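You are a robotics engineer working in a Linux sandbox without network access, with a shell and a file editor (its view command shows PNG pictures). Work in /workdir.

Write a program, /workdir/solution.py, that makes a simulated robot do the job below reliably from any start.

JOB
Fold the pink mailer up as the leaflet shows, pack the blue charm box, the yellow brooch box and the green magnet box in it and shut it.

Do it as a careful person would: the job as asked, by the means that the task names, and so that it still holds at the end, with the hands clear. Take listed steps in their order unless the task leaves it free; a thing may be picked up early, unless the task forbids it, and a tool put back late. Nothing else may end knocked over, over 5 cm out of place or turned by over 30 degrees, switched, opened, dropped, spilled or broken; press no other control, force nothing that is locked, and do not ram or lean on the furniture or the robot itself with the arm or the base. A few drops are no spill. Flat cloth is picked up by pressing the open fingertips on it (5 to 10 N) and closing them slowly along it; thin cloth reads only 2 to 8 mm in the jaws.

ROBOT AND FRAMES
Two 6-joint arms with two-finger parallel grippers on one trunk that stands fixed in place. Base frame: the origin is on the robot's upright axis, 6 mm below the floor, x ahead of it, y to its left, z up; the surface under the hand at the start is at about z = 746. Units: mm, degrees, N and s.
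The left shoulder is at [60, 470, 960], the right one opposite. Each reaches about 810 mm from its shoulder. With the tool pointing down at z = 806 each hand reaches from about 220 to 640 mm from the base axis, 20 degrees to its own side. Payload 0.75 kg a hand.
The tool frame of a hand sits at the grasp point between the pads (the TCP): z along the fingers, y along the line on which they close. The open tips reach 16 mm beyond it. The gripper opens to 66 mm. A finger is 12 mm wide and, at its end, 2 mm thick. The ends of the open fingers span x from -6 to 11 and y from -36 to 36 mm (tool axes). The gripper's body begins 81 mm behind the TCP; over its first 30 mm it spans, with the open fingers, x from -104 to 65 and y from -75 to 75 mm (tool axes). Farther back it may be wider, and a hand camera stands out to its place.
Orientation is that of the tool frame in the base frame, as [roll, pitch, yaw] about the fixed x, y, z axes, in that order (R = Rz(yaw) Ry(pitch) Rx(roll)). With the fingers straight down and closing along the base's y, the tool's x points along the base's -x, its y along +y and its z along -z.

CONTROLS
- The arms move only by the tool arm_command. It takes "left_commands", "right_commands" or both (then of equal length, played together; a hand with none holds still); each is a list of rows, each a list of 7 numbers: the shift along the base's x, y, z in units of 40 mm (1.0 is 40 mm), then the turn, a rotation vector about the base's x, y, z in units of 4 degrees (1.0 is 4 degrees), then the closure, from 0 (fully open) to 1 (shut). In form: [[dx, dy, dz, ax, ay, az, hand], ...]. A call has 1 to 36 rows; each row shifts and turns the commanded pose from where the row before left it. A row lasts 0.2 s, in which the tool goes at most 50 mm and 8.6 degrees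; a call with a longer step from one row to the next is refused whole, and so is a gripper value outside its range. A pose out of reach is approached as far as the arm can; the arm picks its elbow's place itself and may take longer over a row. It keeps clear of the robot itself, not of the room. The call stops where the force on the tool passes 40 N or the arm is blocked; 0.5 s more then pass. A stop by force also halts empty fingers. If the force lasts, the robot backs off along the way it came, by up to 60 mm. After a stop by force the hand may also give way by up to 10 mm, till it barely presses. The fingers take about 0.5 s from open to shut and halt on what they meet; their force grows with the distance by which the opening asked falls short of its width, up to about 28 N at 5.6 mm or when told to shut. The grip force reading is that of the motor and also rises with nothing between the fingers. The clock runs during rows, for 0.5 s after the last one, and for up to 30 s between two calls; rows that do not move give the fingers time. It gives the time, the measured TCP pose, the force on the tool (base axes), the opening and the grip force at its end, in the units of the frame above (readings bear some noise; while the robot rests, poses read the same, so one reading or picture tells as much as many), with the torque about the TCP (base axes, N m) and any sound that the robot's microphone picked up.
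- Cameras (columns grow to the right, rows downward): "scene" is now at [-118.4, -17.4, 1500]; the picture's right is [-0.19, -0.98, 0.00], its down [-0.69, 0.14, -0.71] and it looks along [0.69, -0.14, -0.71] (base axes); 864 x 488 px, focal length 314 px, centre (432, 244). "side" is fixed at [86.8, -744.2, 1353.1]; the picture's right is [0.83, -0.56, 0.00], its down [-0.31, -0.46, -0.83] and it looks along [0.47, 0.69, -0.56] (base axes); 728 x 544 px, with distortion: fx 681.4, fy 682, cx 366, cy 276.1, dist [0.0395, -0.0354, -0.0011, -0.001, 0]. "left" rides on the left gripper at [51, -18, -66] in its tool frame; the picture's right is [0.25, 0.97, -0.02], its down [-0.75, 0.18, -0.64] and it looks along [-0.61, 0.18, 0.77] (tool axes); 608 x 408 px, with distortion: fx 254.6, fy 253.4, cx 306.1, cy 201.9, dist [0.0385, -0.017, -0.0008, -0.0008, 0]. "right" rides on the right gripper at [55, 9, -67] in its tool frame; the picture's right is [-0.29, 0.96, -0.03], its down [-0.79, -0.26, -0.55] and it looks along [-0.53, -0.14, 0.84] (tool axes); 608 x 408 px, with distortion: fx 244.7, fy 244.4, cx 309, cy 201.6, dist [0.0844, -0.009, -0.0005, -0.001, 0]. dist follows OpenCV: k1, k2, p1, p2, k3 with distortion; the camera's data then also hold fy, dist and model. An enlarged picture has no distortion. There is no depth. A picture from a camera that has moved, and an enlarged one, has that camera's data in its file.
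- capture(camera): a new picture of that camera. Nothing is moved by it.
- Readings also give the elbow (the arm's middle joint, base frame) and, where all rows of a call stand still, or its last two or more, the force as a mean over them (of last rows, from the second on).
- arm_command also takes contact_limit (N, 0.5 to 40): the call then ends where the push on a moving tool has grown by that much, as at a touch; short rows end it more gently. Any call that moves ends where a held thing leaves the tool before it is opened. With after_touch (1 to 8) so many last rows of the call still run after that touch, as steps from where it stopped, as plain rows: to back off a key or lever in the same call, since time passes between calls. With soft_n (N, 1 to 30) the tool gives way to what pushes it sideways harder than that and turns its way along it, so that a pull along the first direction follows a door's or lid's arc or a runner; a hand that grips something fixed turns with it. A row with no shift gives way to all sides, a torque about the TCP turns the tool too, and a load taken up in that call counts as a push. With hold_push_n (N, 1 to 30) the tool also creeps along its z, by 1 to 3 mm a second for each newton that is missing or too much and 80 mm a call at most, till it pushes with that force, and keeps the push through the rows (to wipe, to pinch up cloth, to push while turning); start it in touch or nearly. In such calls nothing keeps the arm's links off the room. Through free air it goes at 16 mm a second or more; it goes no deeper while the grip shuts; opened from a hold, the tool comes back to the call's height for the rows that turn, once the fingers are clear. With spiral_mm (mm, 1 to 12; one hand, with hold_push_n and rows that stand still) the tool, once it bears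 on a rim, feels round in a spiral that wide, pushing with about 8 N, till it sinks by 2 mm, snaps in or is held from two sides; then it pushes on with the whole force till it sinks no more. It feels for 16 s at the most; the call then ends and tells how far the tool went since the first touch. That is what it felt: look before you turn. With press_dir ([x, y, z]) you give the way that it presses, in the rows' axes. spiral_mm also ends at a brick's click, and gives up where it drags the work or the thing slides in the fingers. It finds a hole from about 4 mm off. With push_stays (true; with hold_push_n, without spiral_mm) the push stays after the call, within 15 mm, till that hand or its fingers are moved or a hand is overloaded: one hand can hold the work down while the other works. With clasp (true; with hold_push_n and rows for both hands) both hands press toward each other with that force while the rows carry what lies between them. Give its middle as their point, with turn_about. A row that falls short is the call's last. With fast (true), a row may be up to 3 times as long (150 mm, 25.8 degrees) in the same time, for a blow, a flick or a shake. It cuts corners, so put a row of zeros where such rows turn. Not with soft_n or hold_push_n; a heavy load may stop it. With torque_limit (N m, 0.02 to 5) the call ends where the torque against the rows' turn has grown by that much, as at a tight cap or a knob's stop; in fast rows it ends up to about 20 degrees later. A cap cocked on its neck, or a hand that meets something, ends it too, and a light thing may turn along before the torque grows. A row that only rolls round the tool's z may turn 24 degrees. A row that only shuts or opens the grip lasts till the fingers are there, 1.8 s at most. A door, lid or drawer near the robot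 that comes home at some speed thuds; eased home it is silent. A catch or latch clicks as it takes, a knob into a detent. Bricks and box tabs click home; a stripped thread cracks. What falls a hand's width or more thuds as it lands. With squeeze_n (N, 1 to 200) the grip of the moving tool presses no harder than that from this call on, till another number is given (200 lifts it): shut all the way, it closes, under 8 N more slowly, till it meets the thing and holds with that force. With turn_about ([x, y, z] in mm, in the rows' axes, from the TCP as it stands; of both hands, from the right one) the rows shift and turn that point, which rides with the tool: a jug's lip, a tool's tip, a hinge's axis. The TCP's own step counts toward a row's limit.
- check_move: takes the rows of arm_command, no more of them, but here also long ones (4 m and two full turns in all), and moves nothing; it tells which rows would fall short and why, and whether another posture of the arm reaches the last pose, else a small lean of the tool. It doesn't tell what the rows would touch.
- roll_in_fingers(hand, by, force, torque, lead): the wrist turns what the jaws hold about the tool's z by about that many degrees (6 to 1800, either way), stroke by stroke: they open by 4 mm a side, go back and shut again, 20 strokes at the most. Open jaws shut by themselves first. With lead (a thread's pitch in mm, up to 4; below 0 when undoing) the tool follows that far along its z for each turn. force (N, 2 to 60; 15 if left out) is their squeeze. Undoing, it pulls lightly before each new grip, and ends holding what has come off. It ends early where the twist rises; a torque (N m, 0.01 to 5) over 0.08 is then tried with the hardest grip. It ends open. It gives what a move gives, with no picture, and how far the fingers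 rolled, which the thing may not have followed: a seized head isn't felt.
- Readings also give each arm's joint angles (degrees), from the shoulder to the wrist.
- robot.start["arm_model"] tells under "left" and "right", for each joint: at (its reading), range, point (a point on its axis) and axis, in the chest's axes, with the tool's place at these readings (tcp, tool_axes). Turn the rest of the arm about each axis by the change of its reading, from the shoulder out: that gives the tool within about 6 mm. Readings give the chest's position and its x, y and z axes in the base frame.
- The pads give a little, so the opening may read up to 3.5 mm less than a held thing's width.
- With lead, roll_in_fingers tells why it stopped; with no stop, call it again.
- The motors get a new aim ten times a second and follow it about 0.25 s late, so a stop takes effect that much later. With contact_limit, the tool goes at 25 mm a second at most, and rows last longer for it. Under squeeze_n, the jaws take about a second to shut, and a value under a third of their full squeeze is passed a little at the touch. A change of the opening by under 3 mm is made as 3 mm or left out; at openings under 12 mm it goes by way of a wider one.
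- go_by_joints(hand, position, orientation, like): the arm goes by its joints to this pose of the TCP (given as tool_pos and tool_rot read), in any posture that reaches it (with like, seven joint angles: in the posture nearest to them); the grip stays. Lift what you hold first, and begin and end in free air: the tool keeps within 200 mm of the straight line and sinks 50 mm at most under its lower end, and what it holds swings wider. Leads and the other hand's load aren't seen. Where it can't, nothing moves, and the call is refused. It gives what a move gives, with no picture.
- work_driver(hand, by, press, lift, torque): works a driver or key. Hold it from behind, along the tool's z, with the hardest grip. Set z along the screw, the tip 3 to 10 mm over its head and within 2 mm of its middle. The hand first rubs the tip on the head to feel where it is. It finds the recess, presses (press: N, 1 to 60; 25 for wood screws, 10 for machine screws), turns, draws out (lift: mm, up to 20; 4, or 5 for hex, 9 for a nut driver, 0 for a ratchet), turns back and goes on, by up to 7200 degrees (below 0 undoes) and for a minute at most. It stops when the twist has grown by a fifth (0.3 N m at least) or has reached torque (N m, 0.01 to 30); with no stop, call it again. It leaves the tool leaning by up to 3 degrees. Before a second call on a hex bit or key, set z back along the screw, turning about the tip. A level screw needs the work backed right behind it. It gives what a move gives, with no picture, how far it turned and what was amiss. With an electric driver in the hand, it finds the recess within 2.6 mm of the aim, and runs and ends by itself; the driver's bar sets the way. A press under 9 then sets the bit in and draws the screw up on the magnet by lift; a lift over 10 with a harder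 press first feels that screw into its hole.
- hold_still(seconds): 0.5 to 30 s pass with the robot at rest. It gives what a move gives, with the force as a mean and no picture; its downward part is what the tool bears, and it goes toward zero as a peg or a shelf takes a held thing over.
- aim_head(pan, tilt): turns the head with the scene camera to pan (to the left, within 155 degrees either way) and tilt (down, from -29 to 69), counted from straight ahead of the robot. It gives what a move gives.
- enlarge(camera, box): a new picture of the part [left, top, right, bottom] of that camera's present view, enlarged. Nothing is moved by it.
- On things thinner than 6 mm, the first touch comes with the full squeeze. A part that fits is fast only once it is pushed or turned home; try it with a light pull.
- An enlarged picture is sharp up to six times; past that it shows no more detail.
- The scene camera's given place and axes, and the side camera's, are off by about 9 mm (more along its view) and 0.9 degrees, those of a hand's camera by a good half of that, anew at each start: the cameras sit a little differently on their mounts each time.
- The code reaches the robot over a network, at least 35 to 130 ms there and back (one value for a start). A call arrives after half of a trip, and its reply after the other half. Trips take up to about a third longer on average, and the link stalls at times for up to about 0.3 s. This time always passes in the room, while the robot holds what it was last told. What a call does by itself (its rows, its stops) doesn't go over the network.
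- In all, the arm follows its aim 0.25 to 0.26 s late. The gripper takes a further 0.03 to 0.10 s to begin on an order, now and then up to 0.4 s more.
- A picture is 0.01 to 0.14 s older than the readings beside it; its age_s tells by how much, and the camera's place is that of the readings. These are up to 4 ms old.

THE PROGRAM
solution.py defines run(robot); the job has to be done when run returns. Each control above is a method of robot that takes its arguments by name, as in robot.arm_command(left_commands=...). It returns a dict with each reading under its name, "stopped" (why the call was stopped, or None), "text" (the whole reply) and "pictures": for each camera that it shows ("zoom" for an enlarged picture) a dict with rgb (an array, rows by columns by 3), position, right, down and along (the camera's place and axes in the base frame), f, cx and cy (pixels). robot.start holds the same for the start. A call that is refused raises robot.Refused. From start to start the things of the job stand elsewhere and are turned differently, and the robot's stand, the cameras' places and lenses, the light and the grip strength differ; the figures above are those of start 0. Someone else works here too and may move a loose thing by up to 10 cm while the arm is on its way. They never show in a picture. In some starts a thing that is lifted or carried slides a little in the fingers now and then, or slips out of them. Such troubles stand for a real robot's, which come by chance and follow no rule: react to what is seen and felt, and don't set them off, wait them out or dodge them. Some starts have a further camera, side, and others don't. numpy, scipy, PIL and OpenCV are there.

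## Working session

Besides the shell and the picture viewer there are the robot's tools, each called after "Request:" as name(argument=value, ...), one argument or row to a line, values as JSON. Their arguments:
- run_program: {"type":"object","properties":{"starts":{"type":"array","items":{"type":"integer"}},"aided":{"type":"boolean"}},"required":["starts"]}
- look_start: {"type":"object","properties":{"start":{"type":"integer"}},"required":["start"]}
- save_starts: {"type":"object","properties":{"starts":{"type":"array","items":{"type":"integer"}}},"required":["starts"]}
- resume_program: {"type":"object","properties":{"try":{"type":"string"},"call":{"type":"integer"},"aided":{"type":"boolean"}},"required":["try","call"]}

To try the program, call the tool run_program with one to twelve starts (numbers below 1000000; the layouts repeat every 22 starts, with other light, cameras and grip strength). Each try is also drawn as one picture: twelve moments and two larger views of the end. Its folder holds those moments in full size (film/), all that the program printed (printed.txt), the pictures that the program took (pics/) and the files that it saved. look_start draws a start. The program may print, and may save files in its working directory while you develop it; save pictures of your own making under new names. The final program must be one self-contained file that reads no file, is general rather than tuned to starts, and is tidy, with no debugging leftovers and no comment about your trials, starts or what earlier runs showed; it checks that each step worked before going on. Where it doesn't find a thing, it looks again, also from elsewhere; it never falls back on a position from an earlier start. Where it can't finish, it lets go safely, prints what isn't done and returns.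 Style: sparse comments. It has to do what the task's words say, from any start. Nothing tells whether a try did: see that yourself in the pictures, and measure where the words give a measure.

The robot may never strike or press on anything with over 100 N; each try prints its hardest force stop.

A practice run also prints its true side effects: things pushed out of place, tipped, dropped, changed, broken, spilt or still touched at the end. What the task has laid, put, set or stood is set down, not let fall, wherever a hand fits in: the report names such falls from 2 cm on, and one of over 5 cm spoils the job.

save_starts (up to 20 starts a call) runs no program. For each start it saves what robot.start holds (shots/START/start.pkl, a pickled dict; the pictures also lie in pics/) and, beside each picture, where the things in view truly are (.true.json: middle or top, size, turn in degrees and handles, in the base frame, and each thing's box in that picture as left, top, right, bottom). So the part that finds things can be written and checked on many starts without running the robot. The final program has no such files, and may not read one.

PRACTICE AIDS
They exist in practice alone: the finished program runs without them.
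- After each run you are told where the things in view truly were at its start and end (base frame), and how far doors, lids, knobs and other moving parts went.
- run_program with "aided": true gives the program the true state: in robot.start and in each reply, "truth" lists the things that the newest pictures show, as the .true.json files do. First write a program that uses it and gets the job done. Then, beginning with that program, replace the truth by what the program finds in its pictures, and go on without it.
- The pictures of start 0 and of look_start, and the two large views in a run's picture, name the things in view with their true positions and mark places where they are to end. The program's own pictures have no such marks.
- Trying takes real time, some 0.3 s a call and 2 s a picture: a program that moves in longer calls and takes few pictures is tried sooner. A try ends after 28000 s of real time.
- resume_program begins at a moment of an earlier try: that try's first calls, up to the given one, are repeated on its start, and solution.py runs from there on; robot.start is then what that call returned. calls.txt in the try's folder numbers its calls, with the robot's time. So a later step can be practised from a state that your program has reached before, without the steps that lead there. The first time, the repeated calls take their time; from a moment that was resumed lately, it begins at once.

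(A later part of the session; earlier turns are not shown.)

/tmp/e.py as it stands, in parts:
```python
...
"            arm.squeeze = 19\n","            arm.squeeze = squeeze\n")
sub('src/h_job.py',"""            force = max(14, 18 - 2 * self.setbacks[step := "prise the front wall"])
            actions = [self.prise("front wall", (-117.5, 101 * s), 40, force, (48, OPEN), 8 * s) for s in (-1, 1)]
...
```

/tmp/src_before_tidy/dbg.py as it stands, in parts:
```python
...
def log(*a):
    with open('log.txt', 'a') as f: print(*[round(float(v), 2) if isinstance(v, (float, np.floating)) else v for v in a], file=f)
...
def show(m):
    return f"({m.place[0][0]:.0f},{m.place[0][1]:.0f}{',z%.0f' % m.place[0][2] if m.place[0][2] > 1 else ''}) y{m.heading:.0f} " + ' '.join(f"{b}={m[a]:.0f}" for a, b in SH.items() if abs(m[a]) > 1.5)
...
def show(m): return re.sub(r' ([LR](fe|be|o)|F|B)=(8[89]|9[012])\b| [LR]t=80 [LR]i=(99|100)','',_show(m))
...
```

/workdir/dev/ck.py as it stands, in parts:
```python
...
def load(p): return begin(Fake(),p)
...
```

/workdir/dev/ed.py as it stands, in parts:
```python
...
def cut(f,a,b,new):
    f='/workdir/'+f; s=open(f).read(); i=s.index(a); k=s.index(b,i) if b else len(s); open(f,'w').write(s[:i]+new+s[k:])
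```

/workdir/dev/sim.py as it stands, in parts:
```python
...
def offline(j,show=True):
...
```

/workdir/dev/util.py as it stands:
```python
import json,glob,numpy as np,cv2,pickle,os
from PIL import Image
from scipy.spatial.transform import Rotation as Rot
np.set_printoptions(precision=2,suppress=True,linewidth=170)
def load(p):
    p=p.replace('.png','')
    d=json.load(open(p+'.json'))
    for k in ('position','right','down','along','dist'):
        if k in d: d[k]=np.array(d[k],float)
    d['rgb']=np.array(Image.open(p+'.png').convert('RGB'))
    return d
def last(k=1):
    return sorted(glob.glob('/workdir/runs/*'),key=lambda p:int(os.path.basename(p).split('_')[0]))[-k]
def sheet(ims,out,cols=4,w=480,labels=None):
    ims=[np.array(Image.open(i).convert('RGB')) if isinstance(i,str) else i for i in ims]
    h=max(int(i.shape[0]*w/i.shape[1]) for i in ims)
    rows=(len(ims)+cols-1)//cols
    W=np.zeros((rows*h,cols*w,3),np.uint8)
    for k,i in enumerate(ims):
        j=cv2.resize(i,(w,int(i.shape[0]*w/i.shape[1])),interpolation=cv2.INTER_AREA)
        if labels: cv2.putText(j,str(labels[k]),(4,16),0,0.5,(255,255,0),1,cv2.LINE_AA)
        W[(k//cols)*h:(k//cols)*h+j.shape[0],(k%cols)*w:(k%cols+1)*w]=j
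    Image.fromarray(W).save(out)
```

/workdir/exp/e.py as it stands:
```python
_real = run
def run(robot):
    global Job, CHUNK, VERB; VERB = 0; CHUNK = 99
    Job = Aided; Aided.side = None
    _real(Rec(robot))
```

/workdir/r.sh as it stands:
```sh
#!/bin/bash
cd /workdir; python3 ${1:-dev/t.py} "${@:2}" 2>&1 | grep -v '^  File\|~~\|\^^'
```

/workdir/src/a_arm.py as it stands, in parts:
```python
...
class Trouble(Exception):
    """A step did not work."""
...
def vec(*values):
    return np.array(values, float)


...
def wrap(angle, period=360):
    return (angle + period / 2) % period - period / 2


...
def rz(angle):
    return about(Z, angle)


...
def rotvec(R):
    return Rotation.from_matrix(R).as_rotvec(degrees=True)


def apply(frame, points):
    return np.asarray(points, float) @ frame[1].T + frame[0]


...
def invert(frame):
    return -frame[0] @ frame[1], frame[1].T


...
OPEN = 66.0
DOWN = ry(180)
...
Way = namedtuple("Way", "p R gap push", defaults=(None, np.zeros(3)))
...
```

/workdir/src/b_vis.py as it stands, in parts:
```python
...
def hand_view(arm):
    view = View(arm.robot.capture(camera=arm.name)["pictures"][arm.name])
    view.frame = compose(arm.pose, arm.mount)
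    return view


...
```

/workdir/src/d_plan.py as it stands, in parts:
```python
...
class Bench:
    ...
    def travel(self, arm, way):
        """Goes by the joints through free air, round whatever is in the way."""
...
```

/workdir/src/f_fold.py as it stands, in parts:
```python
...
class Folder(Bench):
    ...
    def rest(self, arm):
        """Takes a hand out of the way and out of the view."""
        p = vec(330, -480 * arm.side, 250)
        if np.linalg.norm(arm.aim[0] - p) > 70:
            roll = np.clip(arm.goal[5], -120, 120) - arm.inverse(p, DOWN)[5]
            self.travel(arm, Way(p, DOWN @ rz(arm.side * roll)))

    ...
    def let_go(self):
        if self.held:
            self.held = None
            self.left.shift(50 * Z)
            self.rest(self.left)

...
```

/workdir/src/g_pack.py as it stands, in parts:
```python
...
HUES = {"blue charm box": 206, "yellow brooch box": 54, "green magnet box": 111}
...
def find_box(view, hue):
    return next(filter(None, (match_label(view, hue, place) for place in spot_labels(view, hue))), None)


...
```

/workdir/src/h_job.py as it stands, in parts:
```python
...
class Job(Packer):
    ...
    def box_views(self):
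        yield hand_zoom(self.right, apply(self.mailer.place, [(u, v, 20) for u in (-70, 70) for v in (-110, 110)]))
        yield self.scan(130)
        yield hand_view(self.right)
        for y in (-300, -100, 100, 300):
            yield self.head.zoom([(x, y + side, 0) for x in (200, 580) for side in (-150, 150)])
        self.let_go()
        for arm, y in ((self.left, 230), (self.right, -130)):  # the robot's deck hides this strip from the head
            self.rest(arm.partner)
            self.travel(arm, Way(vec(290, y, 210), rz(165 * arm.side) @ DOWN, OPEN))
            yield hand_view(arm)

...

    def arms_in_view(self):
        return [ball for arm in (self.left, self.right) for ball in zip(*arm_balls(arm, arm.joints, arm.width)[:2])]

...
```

```bash
cd /workdir && cat > dev/t.py <<'E'
from util import *
d='/workdir/runs/117_start131/'
sheet([d+'pics/'+n+'.png' for n in '176_zoom 177_zoom 181_zoom 182_zoom 260_zoom'.split()]+[d+'film/09_338s.png'],'/workdir/v.png',3,520)
E
./r.sh; sed -n 260,395p src/f_fold.py
```

```text
        """Takes a panel by its faces and leads it there and back.

        A low one is first scooped up to an angle. With lift, the closing fingers draw the lid that much upright.
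        With slip, the hand presses down from the upright on, and makes up for the mailer having slid that far.
        """
        m, panel = self.mailer, PANELS[name]
        R, cost = leaning(Z, pointing, leans)
        edge = m.at(name, *vec(*spot, 0) + (panel.length - (vec(*spot, 0) - panel.origin) @ panel.out) * panel.out)
        low = scoop and m[name] < scoop and edge[2] < 90
        gap = 40 if low else 34 + 1.4 * lift

        def key(shape):
            slid = np.interp(shape[names[0]], [92, 112], [0, slip or 0])
            shape = shape.bent({"lid": shape["lid"] + lift}).shifted(*-slid * m.place[1] @ X)
            return Key(shape.at(name, *spot, 0), shape.frame(name)[1] @ R, BOARD, shape, cost=cost)

        keys = list(map(key, self.shapes(names, [[scoop if low and n == name else m[n] for n in names]] + there)))
        first = keys[0]
        coming = [backed(first, distance, gap=gap) for distance in (60, 40, 0)]
        if low:
            out, under = m.place[1] @ panel.out, min(edge[2], 20)
            raised = shifted(first, first.mailer.normal(name) * (gap - BOARD) / 2, gap=gap)
            outside = edge + 9 * out + (5 - under + 5.2 * np.abs(first.R[:, 2, :1])) * Z
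            beside = shifted(raised, outside - first.p, mailer=m)
            coming = [shifted(beside, 35 * Z), shifted(beside, 10 * Z), beside,
                      shifted(beside, -(9 + under) * out), raised, first]
        if pressing := slip is not None:
            keys = [k._replace(push=-np.interp(k.mailer[names[0]], [85, 102, 150], [2, 8, 10]) * Z) for k in keys]
        back = list(map(key, self.shapes(names, there[-1:] + back)))
        yield from self.stroke(coming, keys, back, dwell, True, 2 * pressing)

    def raise_front_wall(self, v):
        return self.bend("front wall", (-101, v), X, np.arange(-40, 41, 5), ["front wall"], [[128]], [[80]], 3, 70)

    def press_front_wall(self, v, most):
        """Folds the raised wall so far over that it springs back to upright."""
        name = "front wall"
        R = self.mailer.place[1] @ pokes(range(10, 61, 10))

        def key(shape, clear=0):
            n = shape.normal(name)
            p = shape.at(name, -109, v, -BOARD / 2 - clear) - (np.abs(n @ R) @ vec(5.2, 2, 0))[:, None] * n
            return Key(p, R, 0, shape, -np.interp(shape[name], [125, 150], [0, 9]) * Z)

        yield from self.stroke([key(self.mailer, clear) for clear in (30, 12, 0)],
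                               list(map(key, self.shapes([name], [self.mailer[name], most - 9, most]))),
                               [key(shape, 4) for shape in self.shapes([name], [most - 6, 86])], 7, slow=2)

    def fold_back_wall(self, most):
        """Leads the back wall by the lid, which is bent back out of the way by it."""
        names = ["back wall", "lid", "right lid wing"]
        rows = [(10, 14, 45), (45, 16, 45), (80, 12, 10), (102, 6, 0), (112, -20, 0), (140, -70, 0),
                (most, 68 - most, 0)]
        return self.bend(names[2], (182, -106), Y, np.arange(-40, 41, 5), names,
                         [row for row in rows if row[0] > self.mailer[names[0]]], [(125, -70, -5), (96, -50, -8)],
                         7, 45, np.interp(self.mailer[names[0]], [30, 75], [12, 0]))

    def fold_ear(self, s, end, most):
        names = [f"{ENDS[end]} wall", f"{SIDES[s]} {ENDS[end]} ear"]
        ear = self.mailer[names[1]]
        return self.bend(names[1], (98 * end, 124 * s), -end * X, s * end * np.arange(-30, 86, 5), names,
                         [(90, min(most, ear + 20)), (90, most)], [(92, sprung(ear, most))], 8 if most > 90 else 3)

    def raise_side(self, s):
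        names = side_panels(s)
        return self.bend(names[2], (0, 198 * s), -s * Y, np.arange(-40, 41, 5), names,
                         [(max(20, self.mailer[names[0]]), 8, 42), (84, 9, 36)], [(50, 2, 22)], 4, 50)

    def roll_side(self, s):
        """One finger tips the inner wall over the ears; both then pinch it and draw its tabs down into the slots."""
        m, arm = self.mailer, self.right
        names, out, home = side_panels(s), s * m.place[1] @ Y, self.clicks + 2
        R, cost = leaning(out, -Z, np.arange(-30, 31, 5))

        def key(outer, top, inner, along, tilt, slack):
            shape, T = m.bent(dict(zip(names, (outer, top, inner)))), about(np.cross(Z, out), tilt)
            tip, inward = shape.at(names[2], 0, s * (163.2 + along), -BOARD / 2), shape.normal(names[0])
            wall = shape.at(names[0], 0, s * 120, -1.7)
            gap = min(OPEN, (wall - tip) @ inward / (T @ out @ inward) + slack)
            return Key(tip + T @ out * gap / 2, T @ R, gap, shape, cost=3 * cost)

        outer, top, inner = (m[name] for name in names)
        if fresh := top + inner < 70:
            rows = [(outer, top, inner, 26, 55, 50), (90, 4, 24, 22, 45, 56), (90, 30, 30, 24, 28, 45),
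                    (90, 60, 36, 32, 10, 26)]
        else:  # a roll that has sprung open is first cradled upright
            rows = [(outer, 60, 40, 42, 105 - outer, 8), (90, 60, 40, 42, 15, 0)]
        rows += [(90, 95, 45, 47, -6, 0), (90, 85, 75, 43, -6, 0), (90, 70, 110, 42, -3, 0)]
        keys = [key(*row) for row in between(rows, 10)]
        keys = [shifted(keys[0], d * out) if fresh else backed(keys[0], d) for d in (40, 18)] + keys
        leaving = [backed(keys[-1], d, gap=56) for d in (0, 50)]
        pick = yield from self.choose(arm, keys + leaving)
        self.travel(arm, pick(keys[0]))
        arm.move([pick(keys[1])], 50, True)
        arm.move(map(pick, keys[2:3] + keys[3:-8]), 40)
        arm.move(map(pick, keys[3:][-8:]), 20)
        arm.grip(0)
        self.peek("pinched")
        pinch = keys[-1]._replace(gap=0)
        if arm.width > 13:  # the tabs have caught on the floor
            arm.move([pick(key(90, 70, 110, 42, 8, 0)._replace(p=pinch.p, gap=0)), pick(pinch)])
        for arm.squeeze, down, push in ((6, 2, 6), (9, 5, 13), (12, 8, 20), (17, 8, 26)):
            if self.clicks < home:
                arm.move([pick(pinch._replace(p=pinch.p - down * Z, push=-push * Z))], 10)
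                self.peek("pushed")
        if self.clicks >= home:
            self.locked.add(s)
        arm.squeeze, self.mailer = 200, pinch.mailer
        arm.move([Way(*arm.pose, 56), pick(leaving[-1])], 60)

    def fold_wing(self, s, most, lift):
        """Towards the end of this stroke the hand presses the flap back."""
        names, flap = [f"{SIDES[s]} lid wing", "tuck flap"], self.mailer["tuck flap"]
        rows = [(angle, flap if angle < 125 else -55) for angle in (min(most, 124), min(most, 126), most)]
        return self.bend(names[0], (192, 120 * s), -X, s * np.arange(15, 61, 5), names,
                         rows, rows[1::-1] + [(sprung(self.mailer[names[0]], most), flap)], lift=lift)

    def fold_flap(self, s, most):
        name = "tuck flap"
        return self.bend(name, (268, 30 * s), -X, s * np.arange(0, 61, 5), [name], [[most]], [[most * 0.6]])

    def curl_flap(self):
        """Pushes a flap that has missed its way far under the lid by its edge, so that it stays well folded."""
        m, names = self.mailer, ["lid", "tuck flap"]
        R = m.place[1] @ pokes((-10, 0, 10))

        def key(shape, clear=0):
            p = shape.at("tuck flap", 286, 0, 0) - (5 + clear) * m.place[1] @ X + 10 * R[..., 2]
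            return Key(p, R, 0, shape)

        there = self.shapes(names, [[m[name] for name in names], (40, 100), (12, 142)])
        yield from self.stroke([key(m, clear) for clear in (30, 12, 0)], list(map(key, there)),
                               [key(shape, 4) for shape in self.shapes(names, [(12, 142), (28, 85)])], 8)

    def shut(self):
        """One finger pushes the lid over while the other steers its flap behind the front wall."""
```

View /workdir/v.png

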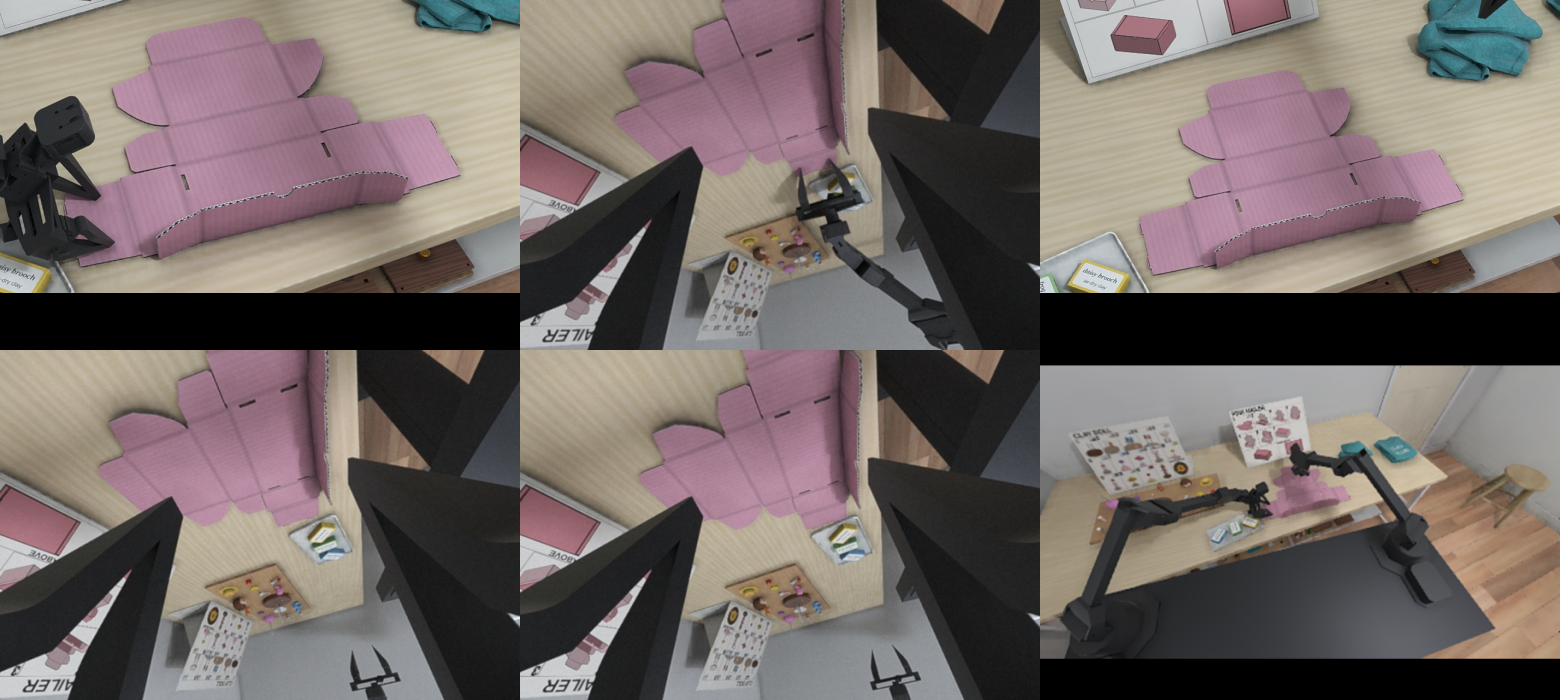

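```bash
cd /workdir && sed -n '/^class Bench/,$p' src/d_plan.py
```

```text
class Bench:
    """Both arms and what they have to keep clear of.

    An action is a generator: it first yields the Price of its motion, and moves only when it is resumed.
    """

    def __init__(self, robot):
        self.robot = robot
        self.left, self.right = Arm(robot, "left"), Arm(robot, "right")
        self.left.partner, self.right.partner = self.right, self.left
        self.mailer = self.held = None
        self.spare = 0  # degrees that a plan has to keep from the joints' ends
        self.clutter, self.locked, self.items = Clutter(), set(), {}

    @property
    def clicks(self):
        return self.left.clicks + self.right.clicks

    def surroundings(self, arm, mailer):
        other = self.left if arm is self.right else self.right
        centres, radii, _ = arm_balls(other, other.goal, other.gap)
        rays = unit(np.random.default_rng(0).normal(size=(40, 3)))
        skin = (centres[:, None] + (radii[:, None, None] * 1.3 + 6) * rays).reshape(-1, 3)
        return cKDTree(np.r_[skin, mailer.cloud()], balanced_tree=False)

    def crowding(self, arm, q, gap, tree, least=-9):
        """By how much each ball comes too near to anything."""
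        centres, radii, wished = arm_balls(arm, q, gap)
        x, y, z = np.moveaxis(centres, -1, 0)
        room = np.min([tree.query(centres, eps=0.05, distance_upper_bound=55)[0] - BOARD / 2,
                       z + 2, self.clutter.room(centres), deck_room(arm, centres),
                       np.maximum(np.hypot(x - arm.shoulder[0], y - arm.shoulder[1]) - 90, z - 250)], axis=0)
        return np.clip(np.maximum(wished, least) + radii - room, 0, None)

    def choose(self, arm, keys, leaps=()):
        """Makes one choice of pose that suits all the keys, and returns a function from a key to its Way.

        After the keys numbered in leaps, the arm goes by its joints.
        """
        q = np.array([arm.inverse(key.p, key.R) for key in keys])
        jumps = np.abs(np.delete(np.diff(q, axis=0), leaps, axis=0)).max((0, 2))
        costs = np.where((joint_margin(q) > self.spare) & (jumps < 100), awkwardness(q) + keys[0].cost, np.inf)
        for cost, key, joints in zip(costs, keys, q):
            if key.push.any():  # near its shoulder an arm is too stiff to press gently
                cost += np.clip(300 - np.linalg.norm((key.p - arm.shoulder)[..., :2], axis=-1), 0, None) ** 2 / 40
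                command = joints + arm.servo.give(joints, key.push)
                centres, radii, _ = arm_balls(arm, command - arm.zeros, key.gap)
                cost += 20 * np.clip(2 - joint_margin(command), 0, None) ** 2
                cost += 2 * np.clip(16 - (deck_room(arm, centres) - radii).min(-1), 0, None) ** 2
        for t in np.argsort(np.arange(len(keys)) % 5):
            usable = np.flatnonzero(costs.max(0) < TOO_DEAR)
            if len(usable):
                short = self.crowding(arm, q[t, usable], keys[t].gap, self.surroundings(arm, keys[t].mailer)) ** 2
                costs[t, usable] += short.max(-1) + 0.1 * short.sum(-1)
        motion = (np.diff(q, axis=0) ** 2).sum((0, 2)) / 200 + ((q[0] - arm.goal) ** 2).sum(1) / 5000
        best = (costs.sum(0) + motion + 1e6 * (costs.max(0) >= TOO_DEAR)).argmin()
        yield Price(costs[:, best].max(), q[-1, best], keys[-1].gap)
        log_plan(self, arm, keys, [best] * len(keys), costs[:, best])
        return lambda key: way_of(key, best)

    @staticmethod
    def cheapest(actions):
        """The first of these actions that has ample room, else the least cramped one; and its price."""
        priced = []
        for action in actions:
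            price = next(action)
            priced.append((price.cost + 15 * len(priced), action, price))
            if price.cost < AMPLE:
                break
        return min(priced, key=lambda entry: entry[0])[1:]

    def do(self, *actions):
        action, price = self.cheapest(actions)
        if price.cost >= TOO_DEAR:
            raise OutOfReach("the hand has no clear way")
        next(action, None)

    def travel(self, arm, way):
        """Goes by the joints through free air, round whatever is in the way."""
        goal, gap = arm.inverse(way.p, way.R), arm.gap if way.gap is None else way.gap
        for _ in range(4):
            arm.play(self.route(arm, goal, gap), 180, True)
            if np.abs(arm.joints - goal).max() < 20 and np.linalg.norm(arm.pose[0] - way.p) < 14:
                return
            log('   miss', arm.joints, goal, arm.pose[0] - way.p, arm.reply[arm.name + '_force'])
        raise Trouble(f"the {arm.name} hand does not get to its aim")

    def route(self, arm, goal, gap):
        """Steps of joint angles, opening and push. The opening changes on the first leg."""
        start, tree, rng = arm.goal, self.surroundings(arm, self.mailer), np.random.default_rng(0)

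        def shortage(a, b):
            gaps = {gap, arm.gap if b is start else gap}
            return np.max([self.crowding(arm, line(a, b), g, tree, 14).max(-1) for g in gaps], axis=0)

        def price(a, b):
            short = shortage(a, b)
            return 5 + (1 + 2 * short ** 2 + 20 * np.clip(short - 6, 0, None) ** 2 + awkwardness(line(a, b)) / 20).sum()

        nodes, prices, tight = [start, goal], np.zeros((0, 0)), None
        for count in (2, 20, 32, 44):
            for i, t in enumerate(np.resize([0, 1, 0.5, 0, 1, 0.25, 0.75], 120)):
                if len(nodes) >= count:
                    break
                if count == 20:
                    p, R = arm.forward(start + (goal - start) * t)
                    aside = rng.uniform([-70, -70, 20], [30, 70, 170]) * (i > 1) - R[:, 2] * rng.uniform(20, 50)
                else:
                    (p, R), aside = arm.forward(tight), rng.uniform([-70, -70, -40], [70, 70, 90])
                q = arm.inverse(p + aside, R)
                if joint_margin(q) > 0 and shortage(q, q).max() < 3:
                    nodes.append(q)
            known, prices = len(prices), np.pad(prices, (0, len(nodes) - len(prices)))
            for i in range(known, len(nodes)):
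                prices[i, :i] = [price(nodes[i], b) for b in nodes[:i]]
            before = dijkstra(prices, directed=False, indices=1, return_predecessors=True)[1]
            steps, i, extra = [], 0, np.r_[arm.gap, arm.push]
            while i != 1:
                leg = line(nodes[i], nodes[before[i]])
                steps.extend(np.c_[leg, np.linspace(extra, vec(gap, 0, 0, 0), len(leg))])
                i, extra = before[i], steps[-1][6:]
            steps = np.array(steps)
            short = self.crowding(arm, steps[:, :6], gap, tree, 14).max(-1)
            tight = steps[short.argmax(), :6]
            if short.max() < max(short[0], short[-1], 2) + 2:
                break
        log_travel(self, arm, steps[:, :6], gap, tree)
        return steps
```

```bash
cd /workdir && sed -n '/^class Packer/,$p' src/g_pack.py | sed -n '28,110p'; sed -n '1,/^class Bench/p' src/d_plan.py; cat dev/ed.py
```

```text
        if not (seen := match_label(hand_view(arm), HUES[name], item.place, 0.5)):
            raise Moved(f"the {name} has moved")
        log('   seen', seen.place[0] - item.place[0], seen.size, item.size)
        error = seen.place[0] - item.place[0]
        error += feel(arm, pick(shifted(top, error))) * Z
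        log('   felt', error[2])
        if error[2] < -12:
            raise Moved(f"the {name} is not under the fingers")
        take = shifted(take, error)
        arm.move([pick(shifted(take, 17 * Z, gap=gap)) for gap in (0, take.gap)], 30, True)
        arm.move([pick(take)], 30)
        arm.squeeze = 9
        arm.grip(width - 18)
        self.peek("gripped")
        log('   width', arm.width, width, arm.pose[0] - pick(take).p)
        bear(shifted(take, 40 * Z), 40)
        arm.loaded = pick(take._replace(gap=arm.gap))
        self.approach(arm, pick(above._replace(gap=arm.gap)))
        bear(above, 60)
        bear(shifted(put, 24 * Z), 60)
        bear(put._replace(push=-2 * Z), 25, False)
        self.peek("put")
        arm.squeeze, arm.loaded = 200, None
        arm.grip(put.gap)
        arm.move(map(pick, leaving[:-1]), 20)
        self.peek("shoved")
        arm.move(map(pick, leaving[-1:]), 60, True)

    def nudge(self, arm, name, goal):
        """Slides a box with both fingertips pressed on its top."""
        (p, Q), (R, cost), yaws = self.items[name].place, leaning(X, -Z, np.arange(-30, 31, 6)), np.arange(-40, 41, 20)
        R, cost = np.concatenate(rz(yaws)[:, None] @ R), np.concatenate(np.abs(yaws)[:, None] + 5 * cost)
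        swing = wrap(rotvec(goal[1] @ Q.T)[2], 180)
        top = (BOARD + self.items[name].size[2] + 5.2 * np.abs(R[:, 2, :1])) * Z
        top += np.clip(45 - deck_room(arm, p), 0, 12) * X
        keys = [Key(at + top, rz(angle) @ Q @ R, 40, self.mailer, -5 * Z, cost)
                for at, angle in ((p, 0), (goal[0], swing))]
        keys = [shifted(keys[0], z * Z) for z in (75, 10, 0)] + keys + [shifted(keys[1], z * Z) for z in (0, 75)]
        ways = list(map((yield from self.choose(arm, keys)), keys))
        self.approach(arm, ways[0])
        arm.move(ways[1:2], 60, True)
        arm.move(ways[2:5], 12)
        self.peek("nudged")
        arm.move(ways[5:], 60, True)

    def relay(self, name, spot, *onward):
        """The left hand puts a box on a spot from which the right hand is to carry it onward."""
        twin, item = copy(self), self.items[name]
        twin.items, twin.clutter = {name: item._replace(place=spot)}, copy(self.clutter).erase(item.corners())
        price = next(action := self.carry(self.left, name, spot))
        yield price._replace(cost=max(price.cost, next(twin.carry(self.right, name, *onward)).cost - 50))
        next(action, None)

    def free_spots(self, name):
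        """Places on the table that both hands reach."""
        item = self.items[name]
        clutter, mailer = copy(self.clutter).erase(item.corners()), cKDTree(self.mailer.cloud()[:, :2])
        x, y, yaw = np.mgrid[280:521:8, -120:201:8, 0:180:15].reshape(3, -1)
        p, R = np.c_[x, y, 0 * x].astype(float), rz(yaw)
        footprint = np.mgrid[-3:4, -3:4, 0:1].reshape(3, -1).T * (item.size + [0, 14, 0]) / 6
        room = clutter.room(p[:, None] + footprint @ np.swapaxes(R, 1, 2)).min(1)
        ranks = 3 * np.clip(9 - room, 0, None) ** 2 + np.clip(75 - mailer.query(p[:, :2])[0], 0, None) ** 2 / 8
        ranks += np.clip(340 - x, 0, None) / 2
        for arm, reach in ((self.left, 130), (self.right, 80)):
            away = (p - arm.shoulder) * [1, 1, 0]
            lean = reach * np.abs((unit(away) * R[..., 0]).sum(1))
            ranks += np.clip(np.linalg.norm(away, axis=1) - lean - 500, 0, None) ** 2 / 100
        for _ in range(8):
            i = ranks.argmin()
            yield p[i], R[i]
            ranks += 40 * np.exp(-((p - p[i]) ** 2).sum(1) / 1600 - wrap(yaw - yaw[i], 180) ** 2 / 900)


# ---------------------------------------------------------------- planning

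DECK_FRONT, DECK_TOP = 182, 850  # base frame
AMPLE, TOO_DEAR = 70, 350
# One moment of a motion: the poses to choose from, and the mailer's shape then.
Key = namedtuple("Key", "p R gap mailer push cost", defaults=(np.zeros(3), 0.0))
Price = namedtuple("Price", "cost joints gap")


class Clutter:
    """How far each spot of the table lies from the sharp edges of the things on it."""
    CORNER, STEP, SHAPE, HEIGHT = vec(60, -900), 3, (260, 520), 18

    def __init__(self):
        self.marks = np.zeros(self.SHAPE, np.uint8)
        self.eye = self.map = None

    def look(self, view, mailer):
        level = np.log(view.rgb + 20)
        edges = np.abs(blur(level, 0.9) - blur(level, 2.2)).mean(axis=2)
        marks = np.uint8(edges > np.clip(2.5 * np.median(edges), 0.017, 0.03))
        _, labels, stats, _ = cv2.connectedComponentsWithStats(marks)
        marks &= stats[labels, cv2.CC_STAT_AREA] > 120
        pixels = view.grid(self.CORNER, self.SHAPE, self.STEP, 4)
        self.marks = np.where(view.inside(pixels), sample(marks, pixels), self.marks)
        self.eye = view.frame[0]
        self.erase(*(mailer.cloud([name]) for name in PANELS))

    def erase(self, *bodies):
        self.marks, eye = self.marks.copy(), self.eye
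        for points in bodies:
            shadow = eye + (points - eye) * (eye[2] - 4) / (eye[2] - points[:, 2:])
            hull = cv2.convexHull(self.cells(shadow)[:, ::-1].copy())
            cv2.polylines(cv2.fillConvexPoly(self.marks, hull, 0), [hull], True, 0, 5)
        self.map = cv2.distanceTransform(1 - self.marks, cv2.DIST_L2, 3) * self.STEP
        return self

    def cells(self, points):
        return np.int32(np.clip((points[..., :2] - self.CORNER) / self.STEP + 0.5, 0, np.subtract(self.SHAPE, 1)))

    def room(self, points):
        cells = self.cells(points)
        return np.hypot(self.map[cells[..., 0], cells[..., 1]], np.clip(points[..., 2] - self.HEIGHT, 0, None))


def way_of(key, i):
    return Way(np.broadcast_to(key.p, key.R.shape[:2])[i], key.R[i], key.gap, key.push)


def fan(axis, step=6):
    """All hand orientations that close along this axis."""
    z = unit(np.cross(axis, vec(0.3, 0.5, 0.8)))
    z = unit(axis * axis[2] - Z + 1e-6 * z)
    R = about(axis, np.arange(0, 360, step)) @ np.column_stack([np.cross(axis, z), axis, z])
    return np.concatenate([R, R @ rz(180)])


def hand_balls(arm, gap):
    """The hand as balls: centre, radius and the clearance wished for."""
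    balls = []
    for back in (7, 13, 20, 28, 37, 47, 59, 73):
        r, y = 0.75 + 0.167 * back, gap / 2 + 1.25 + 0.27 * min(back, 66)
        for x in np.linspace(r - 5.2 - 0.367 * min(back, 68), 5.2 + 0.23 * back - r, 3):
            balls += [(x, s * y, -back, r, back / 7 - 3) for s in (1, -1)]
    balls += [(-3.5, y, -102, 18, 10) for y in range(-60, 61, 20)]
    balls += [(-16, 0, -124, 28, 12), (-60, 0, -133, 26, 12), (-96, 0, -133, 27, 12), (50, 14 * arm.side, -96, 15, 10),
              (0, 0, -170, 36, 15), (0, 0, -212, 38, 15)]
    return np.array(balls + [(x, 0, -4, 24, 10) for x in (-20, 20) if arm.loaded])


def arm_balls(arm, q, gap):
    balls = hand_balls(arm, gap)
    p, R, _, places = chain(q + arm.zeros, arm.side)
    hand = p[..., None, :] + (balls[:, :3] + TIP) @ np.swapaxes(R, -1, -2)
    t = vec(0.17, 0.34, 0.5)[:, None]
    forearm = places[..., 3:4, :] * (1 - t) + places[..., 2:3, :] * t
    return (apply(arm.base, np.concatenate([hand, forearm], -2)),
            np.r_[balls[:, 3], 32, 32, 32], np.r_[balls[:, 4], 15, 15, 15])


def deck_room(arm, points):
    x, _, z = np.moveaxis(apply(invert(arm.base), points), -1, 0)
    return np.maximum(x - DECK_FRONT, z - DECK_TOP) - arm.wary


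def awkwardness(q):
    return 0.25 * np.clip(12 - joint_margin(q), 0, None) ** 2 + 0.02 * np.clip(25 - np.abs(q[..., 4]), 0, None) ** 3


def line(a, b):
    """Small steps between two postures. Where the wrist is straight, only its bend changes."""
    if a[4] * b[4] < 0 and a[3] != b[3]:
        middle = a + (b - a) * a[4] / (a[4] - b[4])
        bend = np.eye(6)[4] * 12 * np.sign(a[4])
        return np.concatenate([line(a, middle + bend), line(middle + bend, middle - bend), line(middle - bend, b)])
    return np.linspace(a, b, int((np.abs(b - a) / [1.2, 1.2, 1.2, 3, 3, 5]).max()) + 2)


class Bench:
def sub(f,*pairs):
    f='/workdir/'+f; s=open(f).read()
    for a,b in zip(pairs[::2],pairs[1::2]):
        assert s.count(a)==1,(f,a,s.count(a)); s=s.replace(a,b)
    open(f,'w').write(s)
def cut(f,a,b,new):
    f='/workdir/'+f; s=open(f).read(); i=s.index(a); k=s.index(b,i) if b else len(s); open(f,'w').write(s[:i]+new+s[k:])
```

```bash
cd /workdir && cat > dev/t.py <<'E'
from ed import *
cut('src/h_job.py','        self.let_go()\n        for arm, y in ((self.left, 230)','    def arms_in_view','''        for y in () if self.held else (90, 230, -60, -200):  # the robot's deck hides this strip from the head
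            arm = self.left if y > 0 else self.right
            self.rest(arm.partner)
            self.travel(arm, Way(vec(290, y, 210), rz(165 * arm.side) @ DOWN, OPEN))
            view = hand_view(arm)
            self.rest(arm)
            yield view

    def find_boxes(self):
        """While the left hand holds the mailer, a box that is out of sight keeps its last place."""
        if not self.held:
            self.rest(self.left)
            self.items = {}
        missing = dict(HUES)
        for view in self.box_views():
            for name, hue in list(missing.items()):
                if item := find_box(view, hue):
                    self.items[name] = item
                    del missing[name]
            if not missing:
                log('   boxes', *[np.int_(np.r_[apply(invert(self.mailer.place), i.place[0])[:2], wrap(rotvec(i.place[1])[2] - self.mailer.heading, 180), i.size[1]]) for _, i in sorted(self.items.items())])
                break
        if len(self.items) < len(HUES):
            raise Trouble(f"the {' and the '.join(missing)} cannot be found")

''')
E
./r.sh; cat > dev/t.py <<'E'
from sim import *
j=load('108_start112/c'+sorted(glob.glob('/workdir/runs/108_start112/c4*.pkl'))[-1].split('/c')[-1][:-4]); print(show(j.mailer), j.held); offline(j); j.let_go()
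for y in (90,230,-60,-200):
    arm = j.left if y > 0 else j.right
    j.rest(arm.partner); j.travel(arm, Way(vec(290, y, 210), rz(165 * arm.side) @ DOWN, OPEN)); j.rest(arm)
E
./r.sh; ./b.sh exp/h.py exp/e.py
```

```text
(422,-138) y-156 lid=-50 tuck=-3 Rw=5 None
  move r 25 -> [ 330. -480.  250.] [ -1. -22. 124.   0.  76. -92.] margin 36 short 0 fing 0 [ 421. -340.  288.]
  move l 56 -> [290.  90. 210.] [  62.   14.   90.    1.   74. -107.] margin 38 short 0 fing 0 [361. 461. 257.]
  move l 55 -> [330. 480. 250.] [  -3.  -20.  122.    1.   76. -107.] margin 38 short 0 fing 0 [294.  54. 217.]
  move l 45 -> [290. 230. 210.] [  49.   -6.  117.    1.   68. -120.] margin 38 short 0 fing 0 [365. 468. 257.]
  move l 45 -> [330. 480. 250.] [  -3.  -20.  122.    1.   76. -119.] margin 38 short 0 fing 0 [294. 194. 217.]
  move r 56 -> [290. -60. 210.] [  64.   21.   80.    1.   77. -104.] margin 36 short 0 fing 0 [ 294. -473.  257.]
  move r 56 -> [ 330. -480.  250.] [  -1.  -23.  125.    0.   76. -103.] margin 35 short 0 fing 0 [275. -93. 217.]
  move r 47 -> [ 290. -200.  210.] [  54.   -1.  111.    1.   68. -114.] margin 35 short 0 fing 0 [ 293. -480.  257.]
  move r 47 -> [ 330. -480.  250.] [  -1.  -23.  125.    0.   76. -113.] margin 35 short 0 fing 0 [ 275. -233.  217.]
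```

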